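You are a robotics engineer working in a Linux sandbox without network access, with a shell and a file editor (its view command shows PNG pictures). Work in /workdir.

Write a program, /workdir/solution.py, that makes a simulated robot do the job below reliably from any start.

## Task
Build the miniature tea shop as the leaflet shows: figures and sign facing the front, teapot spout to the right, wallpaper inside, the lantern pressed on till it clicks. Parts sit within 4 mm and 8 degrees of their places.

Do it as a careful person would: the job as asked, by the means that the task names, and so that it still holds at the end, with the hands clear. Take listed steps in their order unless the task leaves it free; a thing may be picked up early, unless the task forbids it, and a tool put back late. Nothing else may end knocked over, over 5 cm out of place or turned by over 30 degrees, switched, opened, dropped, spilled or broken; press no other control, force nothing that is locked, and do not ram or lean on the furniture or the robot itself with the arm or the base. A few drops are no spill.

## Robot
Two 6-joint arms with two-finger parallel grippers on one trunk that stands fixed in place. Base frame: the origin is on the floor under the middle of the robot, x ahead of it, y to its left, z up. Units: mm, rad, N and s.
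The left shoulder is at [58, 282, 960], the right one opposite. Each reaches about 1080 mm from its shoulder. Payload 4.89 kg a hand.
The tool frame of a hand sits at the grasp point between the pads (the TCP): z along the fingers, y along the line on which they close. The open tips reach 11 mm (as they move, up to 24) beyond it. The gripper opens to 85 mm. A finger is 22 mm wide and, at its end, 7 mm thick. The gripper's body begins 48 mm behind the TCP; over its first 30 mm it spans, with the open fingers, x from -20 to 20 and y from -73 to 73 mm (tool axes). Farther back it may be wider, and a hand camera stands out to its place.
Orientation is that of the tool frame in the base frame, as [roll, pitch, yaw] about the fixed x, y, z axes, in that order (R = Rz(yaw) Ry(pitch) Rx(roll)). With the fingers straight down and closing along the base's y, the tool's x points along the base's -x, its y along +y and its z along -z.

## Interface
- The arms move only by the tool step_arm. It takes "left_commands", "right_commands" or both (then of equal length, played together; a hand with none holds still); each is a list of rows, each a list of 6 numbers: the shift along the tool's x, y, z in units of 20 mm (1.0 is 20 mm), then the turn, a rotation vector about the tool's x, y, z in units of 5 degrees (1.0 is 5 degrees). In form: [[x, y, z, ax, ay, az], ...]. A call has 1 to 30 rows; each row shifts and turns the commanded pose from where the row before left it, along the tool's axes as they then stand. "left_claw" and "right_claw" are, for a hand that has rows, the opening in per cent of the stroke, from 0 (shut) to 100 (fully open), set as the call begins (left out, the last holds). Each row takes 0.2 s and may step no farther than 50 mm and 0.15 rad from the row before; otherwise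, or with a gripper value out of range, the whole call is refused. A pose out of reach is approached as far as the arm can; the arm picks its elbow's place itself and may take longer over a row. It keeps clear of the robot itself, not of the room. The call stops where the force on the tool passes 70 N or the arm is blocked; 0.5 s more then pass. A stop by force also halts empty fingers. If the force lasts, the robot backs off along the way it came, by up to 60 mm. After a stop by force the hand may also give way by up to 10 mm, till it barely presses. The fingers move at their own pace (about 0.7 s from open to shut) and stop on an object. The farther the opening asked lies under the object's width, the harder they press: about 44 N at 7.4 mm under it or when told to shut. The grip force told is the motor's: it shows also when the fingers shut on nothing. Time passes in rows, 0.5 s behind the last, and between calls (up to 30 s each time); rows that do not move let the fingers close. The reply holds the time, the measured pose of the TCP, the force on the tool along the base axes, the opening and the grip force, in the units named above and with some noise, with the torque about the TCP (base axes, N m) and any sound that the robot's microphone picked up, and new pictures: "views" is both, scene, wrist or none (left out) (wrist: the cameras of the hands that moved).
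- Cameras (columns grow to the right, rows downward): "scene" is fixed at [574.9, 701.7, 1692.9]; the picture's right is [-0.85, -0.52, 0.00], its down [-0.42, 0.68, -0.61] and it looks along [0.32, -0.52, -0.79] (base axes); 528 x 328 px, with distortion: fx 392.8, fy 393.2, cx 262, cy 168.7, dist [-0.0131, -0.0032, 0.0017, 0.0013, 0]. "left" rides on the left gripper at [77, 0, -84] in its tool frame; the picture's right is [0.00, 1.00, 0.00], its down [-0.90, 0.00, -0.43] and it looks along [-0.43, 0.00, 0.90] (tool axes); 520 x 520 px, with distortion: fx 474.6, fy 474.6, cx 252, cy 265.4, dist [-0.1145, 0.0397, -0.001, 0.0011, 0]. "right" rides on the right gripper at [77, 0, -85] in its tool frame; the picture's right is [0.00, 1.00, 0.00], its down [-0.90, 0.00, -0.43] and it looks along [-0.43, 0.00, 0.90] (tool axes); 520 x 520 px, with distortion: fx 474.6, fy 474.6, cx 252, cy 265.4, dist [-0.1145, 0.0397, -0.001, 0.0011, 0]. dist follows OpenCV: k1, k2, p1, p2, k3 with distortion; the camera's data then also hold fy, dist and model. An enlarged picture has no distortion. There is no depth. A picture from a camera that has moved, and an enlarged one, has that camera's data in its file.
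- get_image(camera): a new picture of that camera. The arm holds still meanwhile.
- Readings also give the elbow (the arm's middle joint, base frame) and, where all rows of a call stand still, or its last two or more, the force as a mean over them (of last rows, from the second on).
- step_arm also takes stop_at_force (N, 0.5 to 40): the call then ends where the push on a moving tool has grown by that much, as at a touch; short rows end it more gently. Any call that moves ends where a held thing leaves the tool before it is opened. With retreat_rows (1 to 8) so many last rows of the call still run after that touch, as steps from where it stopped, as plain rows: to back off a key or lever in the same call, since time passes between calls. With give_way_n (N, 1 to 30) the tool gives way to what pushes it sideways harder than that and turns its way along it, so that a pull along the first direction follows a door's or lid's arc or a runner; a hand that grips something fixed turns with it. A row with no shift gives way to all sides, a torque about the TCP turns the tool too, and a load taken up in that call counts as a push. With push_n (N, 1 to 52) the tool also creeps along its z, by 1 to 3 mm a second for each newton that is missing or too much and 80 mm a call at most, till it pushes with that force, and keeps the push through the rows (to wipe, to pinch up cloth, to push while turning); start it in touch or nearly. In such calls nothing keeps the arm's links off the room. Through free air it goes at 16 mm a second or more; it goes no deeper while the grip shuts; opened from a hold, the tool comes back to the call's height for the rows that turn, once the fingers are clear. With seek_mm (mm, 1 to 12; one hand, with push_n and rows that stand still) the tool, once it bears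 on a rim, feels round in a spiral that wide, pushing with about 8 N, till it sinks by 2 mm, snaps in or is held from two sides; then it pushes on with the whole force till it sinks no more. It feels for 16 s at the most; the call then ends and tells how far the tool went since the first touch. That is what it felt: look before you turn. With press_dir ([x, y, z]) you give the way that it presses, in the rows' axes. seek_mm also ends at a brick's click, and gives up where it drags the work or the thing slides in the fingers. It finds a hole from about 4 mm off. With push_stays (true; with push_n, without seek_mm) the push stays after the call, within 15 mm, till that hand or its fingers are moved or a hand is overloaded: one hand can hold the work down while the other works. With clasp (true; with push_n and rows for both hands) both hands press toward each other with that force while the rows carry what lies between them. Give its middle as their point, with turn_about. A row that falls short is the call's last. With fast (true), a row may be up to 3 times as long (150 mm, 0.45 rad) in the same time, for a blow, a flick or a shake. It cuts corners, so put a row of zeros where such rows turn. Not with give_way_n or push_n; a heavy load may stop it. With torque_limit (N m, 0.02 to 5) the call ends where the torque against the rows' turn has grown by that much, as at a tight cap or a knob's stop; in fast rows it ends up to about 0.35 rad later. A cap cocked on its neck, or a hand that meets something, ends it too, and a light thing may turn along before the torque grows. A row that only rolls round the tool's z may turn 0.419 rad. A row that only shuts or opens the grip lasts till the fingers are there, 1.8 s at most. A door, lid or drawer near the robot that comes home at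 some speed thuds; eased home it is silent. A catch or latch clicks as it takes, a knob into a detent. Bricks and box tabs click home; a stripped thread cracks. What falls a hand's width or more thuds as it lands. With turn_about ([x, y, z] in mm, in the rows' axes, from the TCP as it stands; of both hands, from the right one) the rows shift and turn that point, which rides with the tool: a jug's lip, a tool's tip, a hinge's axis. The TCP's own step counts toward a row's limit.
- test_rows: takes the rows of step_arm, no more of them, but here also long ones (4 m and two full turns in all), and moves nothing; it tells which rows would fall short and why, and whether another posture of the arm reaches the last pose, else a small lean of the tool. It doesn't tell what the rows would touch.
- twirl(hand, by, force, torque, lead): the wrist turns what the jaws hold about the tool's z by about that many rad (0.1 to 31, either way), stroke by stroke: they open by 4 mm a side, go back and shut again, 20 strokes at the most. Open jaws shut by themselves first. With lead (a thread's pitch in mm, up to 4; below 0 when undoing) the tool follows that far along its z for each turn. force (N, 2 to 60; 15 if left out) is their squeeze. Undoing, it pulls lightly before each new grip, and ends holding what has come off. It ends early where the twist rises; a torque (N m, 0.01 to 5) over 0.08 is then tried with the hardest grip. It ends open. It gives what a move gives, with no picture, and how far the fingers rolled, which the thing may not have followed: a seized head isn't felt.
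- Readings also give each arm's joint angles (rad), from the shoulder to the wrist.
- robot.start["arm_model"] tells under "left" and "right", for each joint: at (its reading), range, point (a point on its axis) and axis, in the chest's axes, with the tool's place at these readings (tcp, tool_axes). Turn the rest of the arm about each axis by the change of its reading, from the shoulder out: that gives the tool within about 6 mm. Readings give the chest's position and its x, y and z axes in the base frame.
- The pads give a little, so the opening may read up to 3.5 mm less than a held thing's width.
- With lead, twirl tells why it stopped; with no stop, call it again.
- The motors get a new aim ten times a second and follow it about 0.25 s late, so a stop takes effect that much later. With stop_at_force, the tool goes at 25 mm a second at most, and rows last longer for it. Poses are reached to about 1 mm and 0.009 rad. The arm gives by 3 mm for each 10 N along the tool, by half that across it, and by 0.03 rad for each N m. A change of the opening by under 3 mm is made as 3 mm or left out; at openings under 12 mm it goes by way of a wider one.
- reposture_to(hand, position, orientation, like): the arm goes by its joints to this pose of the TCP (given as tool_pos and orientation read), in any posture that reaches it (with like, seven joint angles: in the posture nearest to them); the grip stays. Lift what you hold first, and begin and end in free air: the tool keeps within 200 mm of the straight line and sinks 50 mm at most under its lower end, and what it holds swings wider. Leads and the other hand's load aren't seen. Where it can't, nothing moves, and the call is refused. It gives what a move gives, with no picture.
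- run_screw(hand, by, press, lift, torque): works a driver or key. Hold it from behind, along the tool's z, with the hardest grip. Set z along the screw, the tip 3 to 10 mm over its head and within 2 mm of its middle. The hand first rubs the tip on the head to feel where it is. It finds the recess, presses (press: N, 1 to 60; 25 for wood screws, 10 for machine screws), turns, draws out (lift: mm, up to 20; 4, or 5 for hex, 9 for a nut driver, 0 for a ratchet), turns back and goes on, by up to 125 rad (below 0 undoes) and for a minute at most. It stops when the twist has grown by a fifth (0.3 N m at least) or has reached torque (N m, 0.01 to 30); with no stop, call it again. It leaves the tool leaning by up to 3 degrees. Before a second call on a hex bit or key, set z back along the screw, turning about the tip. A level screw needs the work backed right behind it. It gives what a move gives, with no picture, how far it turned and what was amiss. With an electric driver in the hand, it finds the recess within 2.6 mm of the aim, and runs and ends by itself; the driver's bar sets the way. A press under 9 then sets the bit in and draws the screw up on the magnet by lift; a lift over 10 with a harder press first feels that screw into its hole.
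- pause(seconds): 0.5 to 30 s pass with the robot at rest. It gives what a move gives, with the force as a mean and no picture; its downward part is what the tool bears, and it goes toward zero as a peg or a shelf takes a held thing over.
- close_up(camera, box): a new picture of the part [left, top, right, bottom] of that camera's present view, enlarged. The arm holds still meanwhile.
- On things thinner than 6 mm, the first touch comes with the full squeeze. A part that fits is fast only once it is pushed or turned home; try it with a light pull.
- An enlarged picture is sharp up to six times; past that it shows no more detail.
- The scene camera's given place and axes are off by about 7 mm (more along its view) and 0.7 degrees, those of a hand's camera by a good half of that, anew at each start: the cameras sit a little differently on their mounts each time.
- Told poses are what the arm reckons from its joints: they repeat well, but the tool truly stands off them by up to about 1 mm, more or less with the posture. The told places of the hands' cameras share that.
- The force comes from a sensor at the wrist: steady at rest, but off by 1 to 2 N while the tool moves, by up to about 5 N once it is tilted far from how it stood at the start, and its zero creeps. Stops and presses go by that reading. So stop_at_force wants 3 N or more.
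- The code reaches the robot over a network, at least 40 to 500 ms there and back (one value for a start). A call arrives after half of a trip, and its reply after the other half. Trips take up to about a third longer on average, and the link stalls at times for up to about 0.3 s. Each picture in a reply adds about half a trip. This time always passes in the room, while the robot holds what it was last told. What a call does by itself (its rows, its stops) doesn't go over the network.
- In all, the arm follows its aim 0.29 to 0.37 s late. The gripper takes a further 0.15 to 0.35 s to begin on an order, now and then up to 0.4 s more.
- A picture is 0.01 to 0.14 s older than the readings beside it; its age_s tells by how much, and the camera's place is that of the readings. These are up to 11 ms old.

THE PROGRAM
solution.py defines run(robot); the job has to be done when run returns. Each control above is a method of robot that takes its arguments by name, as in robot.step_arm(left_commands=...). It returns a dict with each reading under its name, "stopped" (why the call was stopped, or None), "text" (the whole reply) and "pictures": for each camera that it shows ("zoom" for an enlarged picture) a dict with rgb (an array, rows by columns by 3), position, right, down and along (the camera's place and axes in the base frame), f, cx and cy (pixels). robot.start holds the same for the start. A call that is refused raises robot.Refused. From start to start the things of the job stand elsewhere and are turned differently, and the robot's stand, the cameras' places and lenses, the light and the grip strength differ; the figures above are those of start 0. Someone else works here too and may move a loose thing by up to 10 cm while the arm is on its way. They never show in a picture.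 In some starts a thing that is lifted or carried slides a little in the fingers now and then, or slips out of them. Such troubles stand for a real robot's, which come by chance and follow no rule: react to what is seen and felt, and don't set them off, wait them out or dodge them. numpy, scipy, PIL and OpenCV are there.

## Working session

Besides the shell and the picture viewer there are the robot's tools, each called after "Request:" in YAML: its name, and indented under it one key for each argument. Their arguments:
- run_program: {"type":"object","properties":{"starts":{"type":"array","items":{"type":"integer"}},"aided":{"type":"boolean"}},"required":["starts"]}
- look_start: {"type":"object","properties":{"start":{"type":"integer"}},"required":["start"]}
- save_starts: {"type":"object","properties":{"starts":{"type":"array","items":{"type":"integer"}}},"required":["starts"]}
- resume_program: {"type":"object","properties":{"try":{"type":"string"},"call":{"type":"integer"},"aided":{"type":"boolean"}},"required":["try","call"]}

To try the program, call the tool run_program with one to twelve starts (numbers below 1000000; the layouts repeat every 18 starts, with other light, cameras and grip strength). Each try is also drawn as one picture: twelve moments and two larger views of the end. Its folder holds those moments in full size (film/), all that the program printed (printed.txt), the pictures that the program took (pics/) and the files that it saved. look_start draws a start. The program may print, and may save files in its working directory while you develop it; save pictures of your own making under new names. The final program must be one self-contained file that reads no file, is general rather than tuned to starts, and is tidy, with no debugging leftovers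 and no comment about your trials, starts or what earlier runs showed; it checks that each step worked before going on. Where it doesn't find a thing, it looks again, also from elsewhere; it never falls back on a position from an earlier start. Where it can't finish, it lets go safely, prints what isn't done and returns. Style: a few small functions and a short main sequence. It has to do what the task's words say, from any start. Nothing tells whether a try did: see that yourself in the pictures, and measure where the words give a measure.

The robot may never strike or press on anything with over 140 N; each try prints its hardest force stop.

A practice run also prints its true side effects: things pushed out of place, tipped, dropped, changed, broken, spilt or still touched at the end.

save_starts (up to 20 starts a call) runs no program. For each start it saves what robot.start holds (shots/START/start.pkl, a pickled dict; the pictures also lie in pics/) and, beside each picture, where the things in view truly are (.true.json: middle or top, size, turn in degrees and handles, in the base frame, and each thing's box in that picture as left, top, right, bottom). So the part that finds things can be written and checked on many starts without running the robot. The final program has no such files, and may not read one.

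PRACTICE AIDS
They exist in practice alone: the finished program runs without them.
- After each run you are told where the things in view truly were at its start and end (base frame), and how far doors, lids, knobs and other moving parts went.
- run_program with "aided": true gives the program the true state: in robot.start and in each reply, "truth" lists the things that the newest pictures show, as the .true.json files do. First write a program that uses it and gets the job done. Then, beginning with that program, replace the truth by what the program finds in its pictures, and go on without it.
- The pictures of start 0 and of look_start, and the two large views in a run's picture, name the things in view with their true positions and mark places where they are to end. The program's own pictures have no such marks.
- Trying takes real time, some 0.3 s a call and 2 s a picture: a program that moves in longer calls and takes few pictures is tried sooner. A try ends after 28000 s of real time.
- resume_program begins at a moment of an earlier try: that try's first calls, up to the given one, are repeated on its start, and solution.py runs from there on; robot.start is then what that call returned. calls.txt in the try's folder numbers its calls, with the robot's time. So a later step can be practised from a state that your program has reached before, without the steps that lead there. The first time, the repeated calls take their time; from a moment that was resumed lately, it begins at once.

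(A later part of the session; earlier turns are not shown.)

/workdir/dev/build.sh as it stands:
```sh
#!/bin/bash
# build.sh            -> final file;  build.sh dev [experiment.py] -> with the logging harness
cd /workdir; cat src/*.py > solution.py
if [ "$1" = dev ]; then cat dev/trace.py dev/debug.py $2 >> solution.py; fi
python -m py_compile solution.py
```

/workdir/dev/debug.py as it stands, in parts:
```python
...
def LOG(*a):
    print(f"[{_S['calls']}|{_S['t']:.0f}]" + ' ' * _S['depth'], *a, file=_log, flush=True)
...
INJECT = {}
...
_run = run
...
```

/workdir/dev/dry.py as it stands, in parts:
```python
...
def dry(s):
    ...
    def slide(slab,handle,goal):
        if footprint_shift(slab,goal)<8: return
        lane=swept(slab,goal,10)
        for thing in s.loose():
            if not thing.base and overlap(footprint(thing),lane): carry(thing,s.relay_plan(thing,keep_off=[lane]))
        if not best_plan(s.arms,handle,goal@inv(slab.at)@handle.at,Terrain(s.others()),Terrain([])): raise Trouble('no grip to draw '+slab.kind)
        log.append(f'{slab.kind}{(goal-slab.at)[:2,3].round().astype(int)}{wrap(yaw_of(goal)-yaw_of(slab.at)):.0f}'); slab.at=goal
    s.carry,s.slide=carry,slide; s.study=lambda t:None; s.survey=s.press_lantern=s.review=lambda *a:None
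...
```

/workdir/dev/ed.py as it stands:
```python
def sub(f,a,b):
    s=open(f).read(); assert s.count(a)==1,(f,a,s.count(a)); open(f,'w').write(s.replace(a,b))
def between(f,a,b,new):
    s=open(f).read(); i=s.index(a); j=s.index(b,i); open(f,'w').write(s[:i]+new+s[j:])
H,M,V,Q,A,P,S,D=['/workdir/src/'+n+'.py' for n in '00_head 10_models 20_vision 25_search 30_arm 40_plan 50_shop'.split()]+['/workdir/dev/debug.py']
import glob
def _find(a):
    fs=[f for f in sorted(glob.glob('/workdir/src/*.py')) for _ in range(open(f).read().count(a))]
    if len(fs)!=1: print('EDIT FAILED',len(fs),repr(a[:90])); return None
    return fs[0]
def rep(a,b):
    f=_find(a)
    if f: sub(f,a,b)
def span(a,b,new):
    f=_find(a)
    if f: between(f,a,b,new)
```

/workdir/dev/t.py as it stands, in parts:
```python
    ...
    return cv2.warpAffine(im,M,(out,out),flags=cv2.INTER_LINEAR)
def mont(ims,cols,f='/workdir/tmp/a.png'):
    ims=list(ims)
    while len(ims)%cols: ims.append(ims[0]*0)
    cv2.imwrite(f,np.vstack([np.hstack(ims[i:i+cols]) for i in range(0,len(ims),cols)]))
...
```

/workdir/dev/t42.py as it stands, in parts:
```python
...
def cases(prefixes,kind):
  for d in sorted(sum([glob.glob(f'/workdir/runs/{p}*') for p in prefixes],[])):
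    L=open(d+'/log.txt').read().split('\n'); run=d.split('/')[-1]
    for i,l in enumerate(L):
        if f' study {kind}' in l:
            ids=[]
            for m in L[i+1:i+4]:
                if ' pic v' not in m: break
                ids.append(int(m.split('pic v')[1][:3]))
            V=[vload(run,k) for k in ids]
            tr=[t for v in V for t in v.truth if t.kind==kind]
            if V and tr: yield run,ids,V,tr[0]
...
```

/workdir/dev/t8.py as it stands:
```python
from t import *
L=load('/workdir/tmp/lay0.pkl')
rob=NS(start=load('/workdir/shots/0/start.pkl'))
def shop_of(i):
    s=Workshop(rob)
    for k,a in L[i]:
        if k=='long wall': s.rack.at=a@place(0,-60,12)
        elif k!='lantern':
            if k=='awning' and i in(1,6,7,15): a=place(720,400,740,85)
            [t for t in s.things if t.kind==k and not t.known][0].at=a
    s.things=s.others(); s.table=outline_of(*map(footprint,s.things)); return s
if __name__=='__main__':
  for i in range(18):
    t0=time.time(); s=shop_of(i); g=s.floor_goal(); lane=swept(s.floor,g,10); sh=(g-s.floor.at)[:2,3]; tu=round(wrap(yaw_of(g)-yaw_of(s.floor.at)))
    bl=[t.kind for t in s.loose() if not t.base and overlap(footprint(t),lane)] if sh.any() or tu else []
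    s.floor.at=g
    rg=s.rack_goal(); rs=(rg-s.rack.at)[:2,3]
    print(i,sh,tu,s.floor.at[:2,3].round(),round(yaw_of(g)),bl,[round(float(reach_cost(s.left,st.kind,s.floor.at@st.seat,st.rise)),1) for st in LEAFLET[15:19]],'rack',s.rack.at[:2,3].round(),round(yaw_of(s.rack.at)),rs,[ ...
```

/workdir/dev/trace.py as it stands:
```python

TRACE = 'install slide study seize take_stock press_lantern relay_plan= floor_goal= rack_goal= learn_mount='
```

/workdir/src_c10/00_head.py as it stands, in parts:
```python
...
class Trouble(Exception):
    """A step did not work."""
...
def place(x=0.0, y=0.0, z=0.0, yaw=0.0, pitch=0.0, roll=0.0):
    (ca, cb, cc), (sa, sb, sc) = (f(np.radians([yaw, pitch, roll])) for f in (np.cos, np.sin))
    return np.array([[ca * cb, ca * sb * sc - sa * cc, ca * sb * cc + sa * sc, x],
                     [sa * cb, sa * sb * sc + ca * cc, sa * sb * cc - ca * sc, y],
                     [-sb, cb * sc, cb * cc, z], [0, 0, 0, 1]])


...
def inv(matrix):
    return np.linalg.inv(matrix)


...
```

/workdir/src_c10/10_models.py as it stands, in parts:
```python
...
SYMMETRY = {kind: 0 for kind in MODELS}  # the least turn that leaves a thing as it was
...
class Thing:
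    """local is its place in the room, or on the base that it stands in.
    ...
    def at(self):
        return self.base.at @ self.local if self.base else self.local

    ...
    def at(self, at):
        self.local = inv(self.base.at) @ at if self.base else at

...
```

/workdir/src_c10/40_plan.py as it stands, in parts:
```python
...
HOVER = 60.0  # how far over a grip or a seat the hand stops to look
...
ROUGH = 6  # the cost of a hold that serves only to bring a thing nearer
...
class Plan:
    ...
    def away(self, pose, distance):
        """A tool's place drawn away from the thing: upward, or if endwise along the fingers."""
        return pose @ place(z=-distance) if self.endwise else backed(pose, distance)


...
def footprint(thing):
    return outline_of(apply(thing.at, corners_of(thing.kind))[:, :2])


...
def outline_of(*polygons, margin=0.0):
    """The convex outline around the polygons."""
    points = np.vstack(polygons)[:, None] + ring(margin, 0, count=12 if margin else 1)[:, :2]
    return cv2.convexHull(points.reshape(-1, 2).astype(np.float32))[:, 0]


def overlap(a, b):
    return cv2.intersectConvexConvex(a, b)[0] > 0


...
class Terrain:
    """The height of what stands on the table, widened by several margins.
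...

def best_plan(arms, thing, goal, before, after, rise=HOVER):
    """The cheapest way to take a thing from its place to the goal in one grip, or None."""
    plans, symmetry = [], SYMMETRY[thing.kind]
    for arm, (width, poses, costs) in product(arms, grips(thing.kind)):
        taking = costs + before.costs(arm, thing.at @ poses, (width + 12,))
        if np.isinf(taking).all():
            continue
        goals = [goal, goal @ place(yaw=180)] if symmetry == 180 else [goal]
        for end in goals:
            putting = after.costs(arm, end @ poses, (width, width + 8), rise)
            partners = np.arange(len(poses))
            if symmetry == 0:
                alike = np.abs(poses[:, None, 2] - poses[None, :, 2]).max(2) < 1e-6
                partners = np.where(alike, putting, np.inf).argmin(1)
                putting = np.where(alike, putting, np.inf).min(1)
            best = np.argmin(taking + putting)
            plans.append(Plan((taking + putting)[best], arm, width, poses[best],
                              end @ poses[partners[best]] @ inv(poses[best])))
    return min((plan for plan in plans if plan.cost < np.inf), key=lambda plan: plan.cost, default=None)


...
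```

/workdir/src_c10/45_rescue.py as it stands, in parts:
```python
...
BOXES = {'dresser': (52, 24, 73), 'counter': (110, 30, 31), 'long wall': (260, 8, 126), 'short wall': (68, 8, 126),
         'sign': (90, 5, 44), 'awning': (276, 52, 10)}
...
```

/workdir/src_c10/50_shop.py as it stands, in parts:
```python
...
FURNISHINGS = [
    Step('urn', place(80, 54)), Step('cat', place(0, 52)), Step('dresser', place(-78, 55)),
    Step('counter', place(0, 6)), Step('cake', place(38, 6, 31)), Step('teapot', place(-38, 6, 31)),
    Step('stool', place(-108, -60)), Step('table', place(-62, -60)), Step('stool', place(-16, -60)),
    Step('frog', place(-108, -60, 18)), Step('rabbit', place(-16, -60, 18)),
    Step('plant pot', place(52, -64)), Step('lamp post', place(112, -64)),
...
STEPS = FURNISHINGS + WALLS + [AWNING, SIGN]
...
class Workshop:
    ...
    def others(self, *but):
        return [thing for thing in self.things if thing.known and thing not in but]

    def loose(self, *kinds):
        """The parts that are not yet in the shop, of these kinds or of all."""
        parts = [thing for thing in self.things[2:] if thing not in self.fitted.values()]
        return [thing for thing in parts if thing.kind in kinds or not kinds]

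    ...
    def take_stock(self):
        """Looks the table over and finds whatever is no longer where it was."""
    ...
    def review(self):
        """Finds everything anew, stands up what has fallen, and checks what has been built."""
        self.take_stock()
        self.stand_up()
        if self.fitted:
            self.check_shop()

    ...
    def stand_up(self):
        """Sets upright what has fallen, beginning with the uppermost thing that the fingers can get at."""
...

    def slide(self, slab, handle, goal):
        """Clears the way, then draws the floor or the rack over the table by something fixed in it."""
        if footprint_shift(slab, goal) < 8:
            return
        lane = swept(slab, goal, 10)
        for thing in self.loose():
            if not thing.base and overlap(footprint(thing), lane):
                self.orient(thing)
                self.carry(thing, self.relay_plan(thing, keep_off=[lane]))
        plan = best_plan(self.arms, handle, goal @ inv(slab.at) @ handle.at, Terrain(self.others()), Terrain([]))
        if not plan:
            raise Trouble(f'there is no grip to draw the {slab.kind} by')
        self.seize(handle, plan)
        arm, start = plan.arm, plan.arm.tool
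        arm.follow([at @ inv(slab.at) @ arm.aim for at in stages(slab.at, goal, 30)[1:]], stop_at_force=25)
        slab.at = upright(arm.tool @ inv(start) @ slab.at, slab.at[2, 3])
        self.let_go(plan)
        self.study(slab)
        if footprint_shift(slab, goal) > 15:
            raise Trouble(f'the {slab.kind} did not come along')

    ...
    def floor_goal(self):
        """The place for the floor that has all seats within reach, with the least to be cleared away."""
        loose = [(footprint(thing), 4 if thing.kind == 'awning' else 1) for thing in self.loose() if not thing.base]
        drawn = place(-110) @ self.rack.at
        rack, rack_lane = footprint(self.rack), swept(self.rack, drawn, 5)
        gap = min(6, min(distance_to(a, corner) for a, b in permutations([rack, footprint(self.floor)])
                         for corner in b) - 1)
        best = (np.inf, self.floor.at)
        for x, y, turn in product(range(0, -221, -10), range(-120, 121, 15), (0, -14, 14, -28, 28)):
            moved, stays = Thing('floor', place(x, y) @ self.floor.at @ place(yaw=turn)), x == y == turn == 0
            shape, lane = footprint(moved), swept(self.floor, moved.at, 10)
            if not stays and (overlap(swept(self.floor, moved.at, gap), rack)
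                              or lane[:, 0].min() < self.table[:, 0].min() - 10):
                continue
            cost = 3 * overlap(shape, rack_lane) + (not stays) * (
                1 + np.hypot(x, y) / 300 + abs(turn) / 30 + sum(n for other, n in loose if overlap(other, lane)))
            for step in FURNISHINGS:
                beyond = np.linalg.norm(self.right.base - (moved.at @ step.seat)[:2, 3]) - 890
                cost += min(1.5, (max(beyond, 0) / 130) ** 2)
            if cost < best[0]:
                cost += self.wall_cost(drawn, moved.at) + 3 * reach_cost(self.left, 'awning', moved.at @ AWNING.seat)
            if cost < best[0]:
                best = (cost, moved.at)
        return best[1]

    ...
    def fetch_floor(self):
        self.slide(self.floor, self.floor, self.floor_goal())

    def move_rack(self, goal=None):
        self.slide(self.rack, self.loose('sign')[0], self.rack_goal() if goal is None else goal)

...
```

```bash
cd /workdir/dev; cat > /tmp/e.py <<'E'
from ed import *
rep('''def best_plan(arms, thing, goal, before, after, rise=HOVER):
    """The cheapest way to take a thing from its place to the goal in one grip, or None."""
    plans, symmetry = [], SYMMETRY[thing.kind]
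''','''def best_plan(arms, thing, goal, before, after, rise=HOVER, any_way_round=True):
    """The cheapest way to take a thing from its place to the goal in one grip, or None."""
    plans, symmetry = [], SYMMETRY[thing.kind] if any_way_round else 360
''')
rep('''    def slide(self, slab, handle, goal):
        """Clears the way, then draws the floor or the rack over the table by something fixed in it."""
''','''    def drawing_plan(self, slab, handles, goal):
        """The handle nearest to the slab's middle that a hand can take, and the plan for that."""
        before, after, move = Terrain(self.others()), Terrain([]), goal @ inv(slab.at)
        for handle in sorted(handles, key=lambda thing: np.linalg.norm((thing.at - slab.at)[:2, 3])):
            plan = best_plan(self.arms, handle, move @ handle.at, before, after, any_way_round=False)
            if plan and plan.cost < ROUGH:
                return handle, plan
        raise Trouble(f'there is no grip to draw the {slab.kind} by')

    def slide(self, slab, handles, goal):
        """Clears the way, then draws the floor or the rack over the table by something fixed in it."""
''')
rep('''        plan = best_plan(self.arms, handle, goal @ inv(slab.at) @ handle.at, Terrain(self.others()), Terrain([]))
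        if not plan:
            raise Trouble(f'there is no grip to draw the {slab.kind} by')
''','''        handle, plan = self.drawing_plan(slab, handles, goal)
''')
rep('''        self.slide(self.floor, self.floor, self.floor_goal())
''','''        keyed = [thing for thing in self.fitted.values() if thing.kind in BOXES]
        self.slide(self.floor, [self.floor] + keyed, self.floor_goal())
''')
rep("self.slide(self.rack, self.loose('sign')[0], ","self.slide(self.rack, self.loose('sign'), ")
rep('''        """Finds everything anew, stands up what has fallen, and checks what has been built."""
        self.take_stock()
        self.stand_up()
''','''        """Finds everything anew, sets right what has fallen or been moved, and checks what has been built."""
        self.fitted = {step: thing for step, thing in self.fitted.items() if thing.base}
        self.take_stock()
        self.stand_up()
        if self.loose():
            self.fetch_floor()
''')
rep('''        """The place for the floor that has all seats within reach, with the least to be cleared away."""
''','''        """The place for the floor that has the open seats within reach, with the least to be cleared away."""
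        seats = [step.seat for step in FURNISHINGS if step not in self.fitted]
        effort = 1 if self.loose('counter') else 30  # the counter covers the best handle
''')
rep('''                1 + np.hypot(x, y) / 300 + abs(turn) / 30 + sum(n for other, n in loose if overlap(other, lane)))
            for step in FURNISHINGS:
                beyond = np.linalg.norm(self.right.base - (moved.at @ step.seat)[:2, 3]) - 890
''','''                effort + np.hypot(x, y) / 300 + abs(turn) / 30 + sum(n for other, n in loose if overlap(other, lane)))
            for seat in seats:
                beyond = np.linalg.norm(self.right.base - (moved.at @ seat)[:2, 3]) - 890
''')
sub('/workdir/dev/dry.py',"""        if not best_plan(s.arms,handle,goal@inv(slab.at)@handle.at,Terrain(s.others()),Terrain([])): raise Trouble('no grip to draw '+slab.kind)
""","""        log.append('by:'+s.drawing_plan(slab,handle,goal)[0].kind[:4])
""")
E
PYTHONPATH=. python /tmp/e.py; cat > t44.py <<'E'
# the floor is moved at a random step
from dry import *
for i in range(int(sys.argv[1]),int(sys.argv[2])):
    r=np.random.default_rng(i); s=t8.shop_of(i%18); n=[0,2,6,12,15,16,17,18,19][i%9]; inst0=s.install; st={}
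    def install(step,s=s,inst0=inst0):
        if STEPS.index(step)>=n and not st:
            for _ in range(999):
                a=r.uniform(-1.6,1.6); at=place(*r.uniform(50,100)*np.r_[np.cos(a),np.sin(a)])@s.floor.at@place(yaw=r.uniform(-16,16))
                if not any(overlap(outline_of(footprint(Thing('floor',at)),margin=5),footprint(o)) for o in s.others(s.floor) if not o.base): s.floor.at=at; break
            st['at']=s.floor.at[:2,3].round(); s.fetch_floor()
        inst0(step)
    s.install=install; o=dry(s); print(i,n,st.get('at'),' '.join(w for w in o.split() if not w.startswith('r:')),flush=True)
E
(python t44.py 0 9 > /tmp/d1 2>&1 &  python t44.py 27 36 > /tmp/d2 2>&1; wait); for f in /tmp/d1 /tmp/d2; do tail -n 9 $f | cut -c1-220; done
```

```text
0 0 [815. 176.] F908,104,-88 by:floo floor[-150 45]0 by:floo floor[-70 -45]14 by:sign rack[-50 0]0 loL-12 shL0 shL0 by:sign rack[50 0]0 awL0 siL0
1 2 [851. -36.] F864,-40,-87 by:floo floor[-110 0]0 by:floo floor[-90 0]0 by:sign rack[-90 15]0 loL-20 shL0 shL-20 by:sign rack[ 90 -15]0 awL-12 siL-12
2 6 [837.  47.] F820,47,-30 by:floo floor[-30 45]28 by:sign rack[-50 0]0 loL0 shL0 shL-35 by:sign rack[50 0]0 awL0 siL0
3 12 [852.  74.] F897,149,-91 by:floo floor[-60 -15]0 by:sign rack[-60 -15]0 loL-28 shL0 shL-28 by:sign rack[60 15]0 awL-12 siL-20
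4 15 [778.  27.] F890,60,-87 by:floo floor[-130 45]0 by:sign rack[-40 0]0 loL-12 shL0 shL-20 by:sign rack[40 0]0 awL0 siL0
5 16 [780.  13.] F919,31,-90 by:floo floor[-180 15]0 by:sign rack[-30 0]0 loL-12 shL0 shL-20 by:sign rack[30 0]0 awL0 siL0
6 17 [863.  72.] F856,49,-156 by:floo floor[-60 15]-14 by:sign rack[-110 90]0 loL0 shL-28 shL0 by:sign rack[110 -90]0 awL-12 siL-12
7 18 [788.  26.] F907,91,-88 by:floo floor[-160 -15]0 loL0 shL0 shL-12 awL0 siL0
8 19 [828.  25.] F883,47,-88 by:floo floor[-140 30]0 by:sign rack[-60 0]0 loL0 shL0 shL-12 by:sign rack[60 0]0 awL0 siL-20
27 0 [837. -30.] F889,-6,-91 by:floo floor[-130 15]0 by:floo floor[-70 30]0 by:sign rack[-70 0]0 loL-20 shL0 shL-12 by:sign rack[70 0]0 awL0 siL0
28 2 [846.  36.] F794,64,-177 by:floo floor[-30 30]28 by:sign rack[-90 0]0 loL-20 shL-20 shL0 by:sign rack[90 0]0 awL0 siL-12
29 6 [836.  57.] F915,126,-91 by:floo floor[-120 -30]0 by:coun floor[-40 75]14 loL-12 shL0 shL-12 awL0 siL0
30 12 [878.  81.] F903,55,-175 by:floo floor[-110 0]14 by:sign rack[-10 0]0 loL-35 shL-38 shL0 by:sign rack[10 0]0 awL-20 siL-20
31 15 [802. 132.] F857,111,-85 by:floo floor[-70 -30]0 loL-12 shL0 shL-12 awL0 siL0
32 16 [815.  -6.] F818,94,96 by:floo floor[-40 -30]0 by:sign rack[-50 -15]0 loL0 shL-12 shL0 by:sign rack[50 15]0 awL0 siL0
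33 17 [883.  66.] F876,155,-89 by:floo floor[-70 -75]0 loL-20 shL0 by:long floor[-80 45]0 shL-20 awL0 siL0
34 18 [766.   6.] F858,55,-29 by:floo floor[-90 45]28 by:sign rack[-20 0]0 loL0 shL0 shL-12 by:sign rack[20 0]0 awL0 siL0
35 19 [820.  30.] F827,21,-12 by:floo floor[-70 45]14 by:sign rack[-40 0]0 loL-12 shL0 shL-12 by:sign rack[40 0]0 awL0 siL0
```

```bash
cd /workdir/dev; ls ../runs/030_start162/pics | tail -4; cat ../runs/030_start162/pics/$(ls ../runs/030_start162/pics | grep json | tail -1) | tr -d ' \n' | cut -c1-500; cat > fin.py <<'E'
import sys,glob,cv2,numpy as np
# fin.py RUN : of the last four hand pictures the one that shows most of the shop's inside
ims=[]
for d in sorted(sum([glob.glob(f'/workdir/runs/{p}*') for p in sys.argv[1:]],[])):
    fs=sorted(glob.glob(d+'/pics/*.png'),key=lambda f:int(f.split('/')[-1].split('_')[0]))[-4:]
    def score(im):
        h,s,v=cv2.cvtColor(im,cv2.COLOR_BGR2HSV).transpose(2,0,1); return ((h>75)&(h<112)&(s>70)&(v>50)).sum()
    im=max(map(cv2.imread,fs),key=score)[::-1,::-1][40:500,30:490]
    im=cv2.resize(im,(390,390),interpolation=cv2.INTER_AREA); cv2.putText(im,d[-3:],(3,14),0,.5,(0,255,255),1); ims.append(im)
while len(ims)%4: ims.append(ims[0]*0)
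cv2.imwrite('/workdir/tmp/a.png',np.vstack([np.hstack(ims[i:i+4]) for i in range(0,len(ims),4)]))
E
python fin.py 030
```

```text
849_left.json
849_left.png
851_left.json
851_left.png
{"position":[842.4,5.2,1144.4],"right":[-0.8601,-0.51,-0.002],"down":[-0.4604,0.7749,0.4331],"along":[-0.2194,0.3735,-0.9014],"f":474.6,"cx":252.0,"cy":265.4,"fy":474.6,"dist":[-0.1145,0.0397,-0.001,0.0011,0],"model":"radial","age_s":0.033}
```

View /workdir/tmp/a.png

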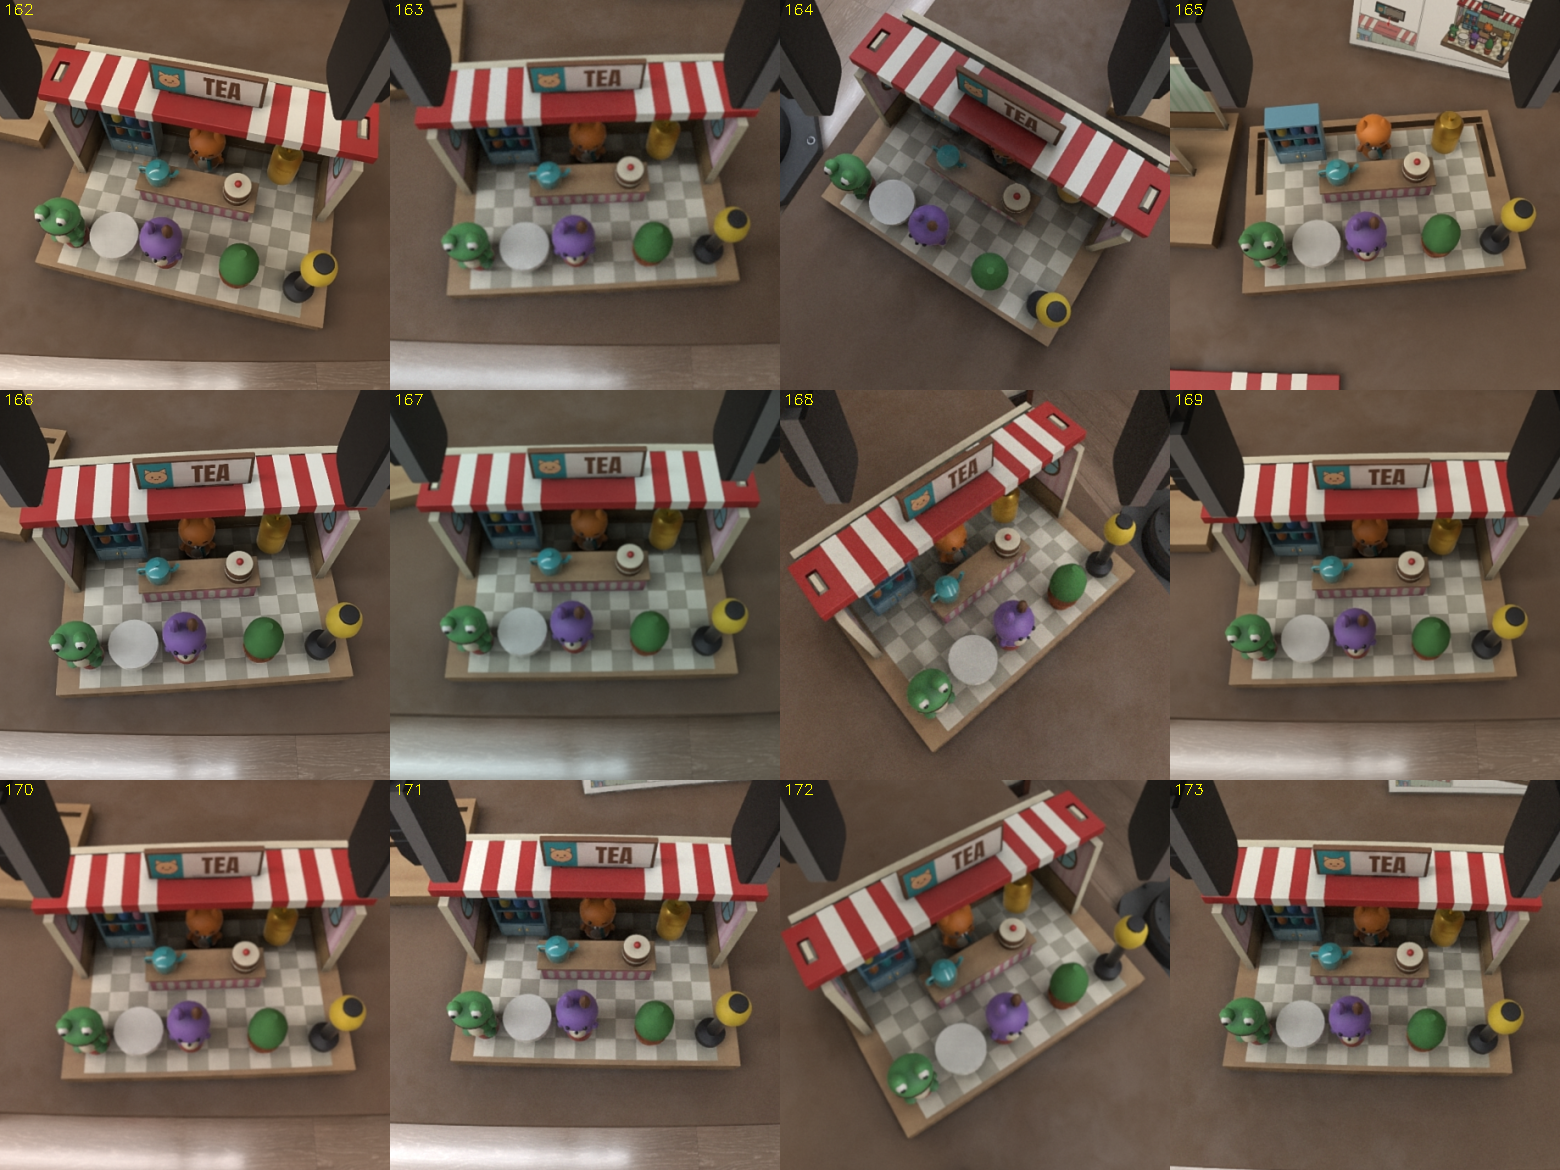

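```bash
cd /workdir/dev; cat > e8.py <<'E'
_FL = [(908,104),(864,-40),(820,47),(897,149),(890,60),(919,31),(856,49),(907,91),(883,47),(889,-6),(794,64),(915,126),(903,55),(857,111),(818,94),(876,155),(858,55),(827,21)]
def _layout(robot):
    c = [t['centre'] for t in robot.start['truth'] if 'floor' in t['name']][0]
    return int(np.argmin(np.linalg.norm(np.array(_FL) - c[:2], axis=1)))
def experiment(robot):
    r = np.random.default_rng(int(abs(robot.start['left_tool_pos'][0]) * 10) + int(robot.start['pictures']['left']['f'] * 10))
    u = lambda n=1: list(r.uniform(0.2, 1, n)); lay = _layout(robot); globals()['TRIES'] = 5
    if lay in (15, 11):
        fetch, install, st = Workshop.fetch_floor, Workshop.install, set()
        Workshop.fetch_floor = lambda shop: len(shop.fitted) >= 15 and fetch(shop)
        def install2(shop, step):
            n = STEPS.index(step)
            if n in (16, 19) and n not in st:
                st.add(n); LOG('INJECTED drag')
                shop.slide(shop.floor, [t for t in shop.fitted.values() if t.kind in BOXES], place(-25 if n == 16 else 30, -40) @ shop.floor.at @ place(yaw=8))
            install(shop, step)
        Workshop.install = install2
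    elif lay not in (1, 3):
        INJECT['short wall'] = [u()[0]] if r.random() < 0.4 else u(2); INJECT['counter'] = u()
        if r.random() < 0.7: INJECT['awning'] = u()
    LOG('INJECTED plan', lay, {k: np.round(v, 2).tolist() for k, v in INJECT.items()})
    _run(robot)
E
bash build.sh dev dev/e8.py
```

```text
(no output)
```

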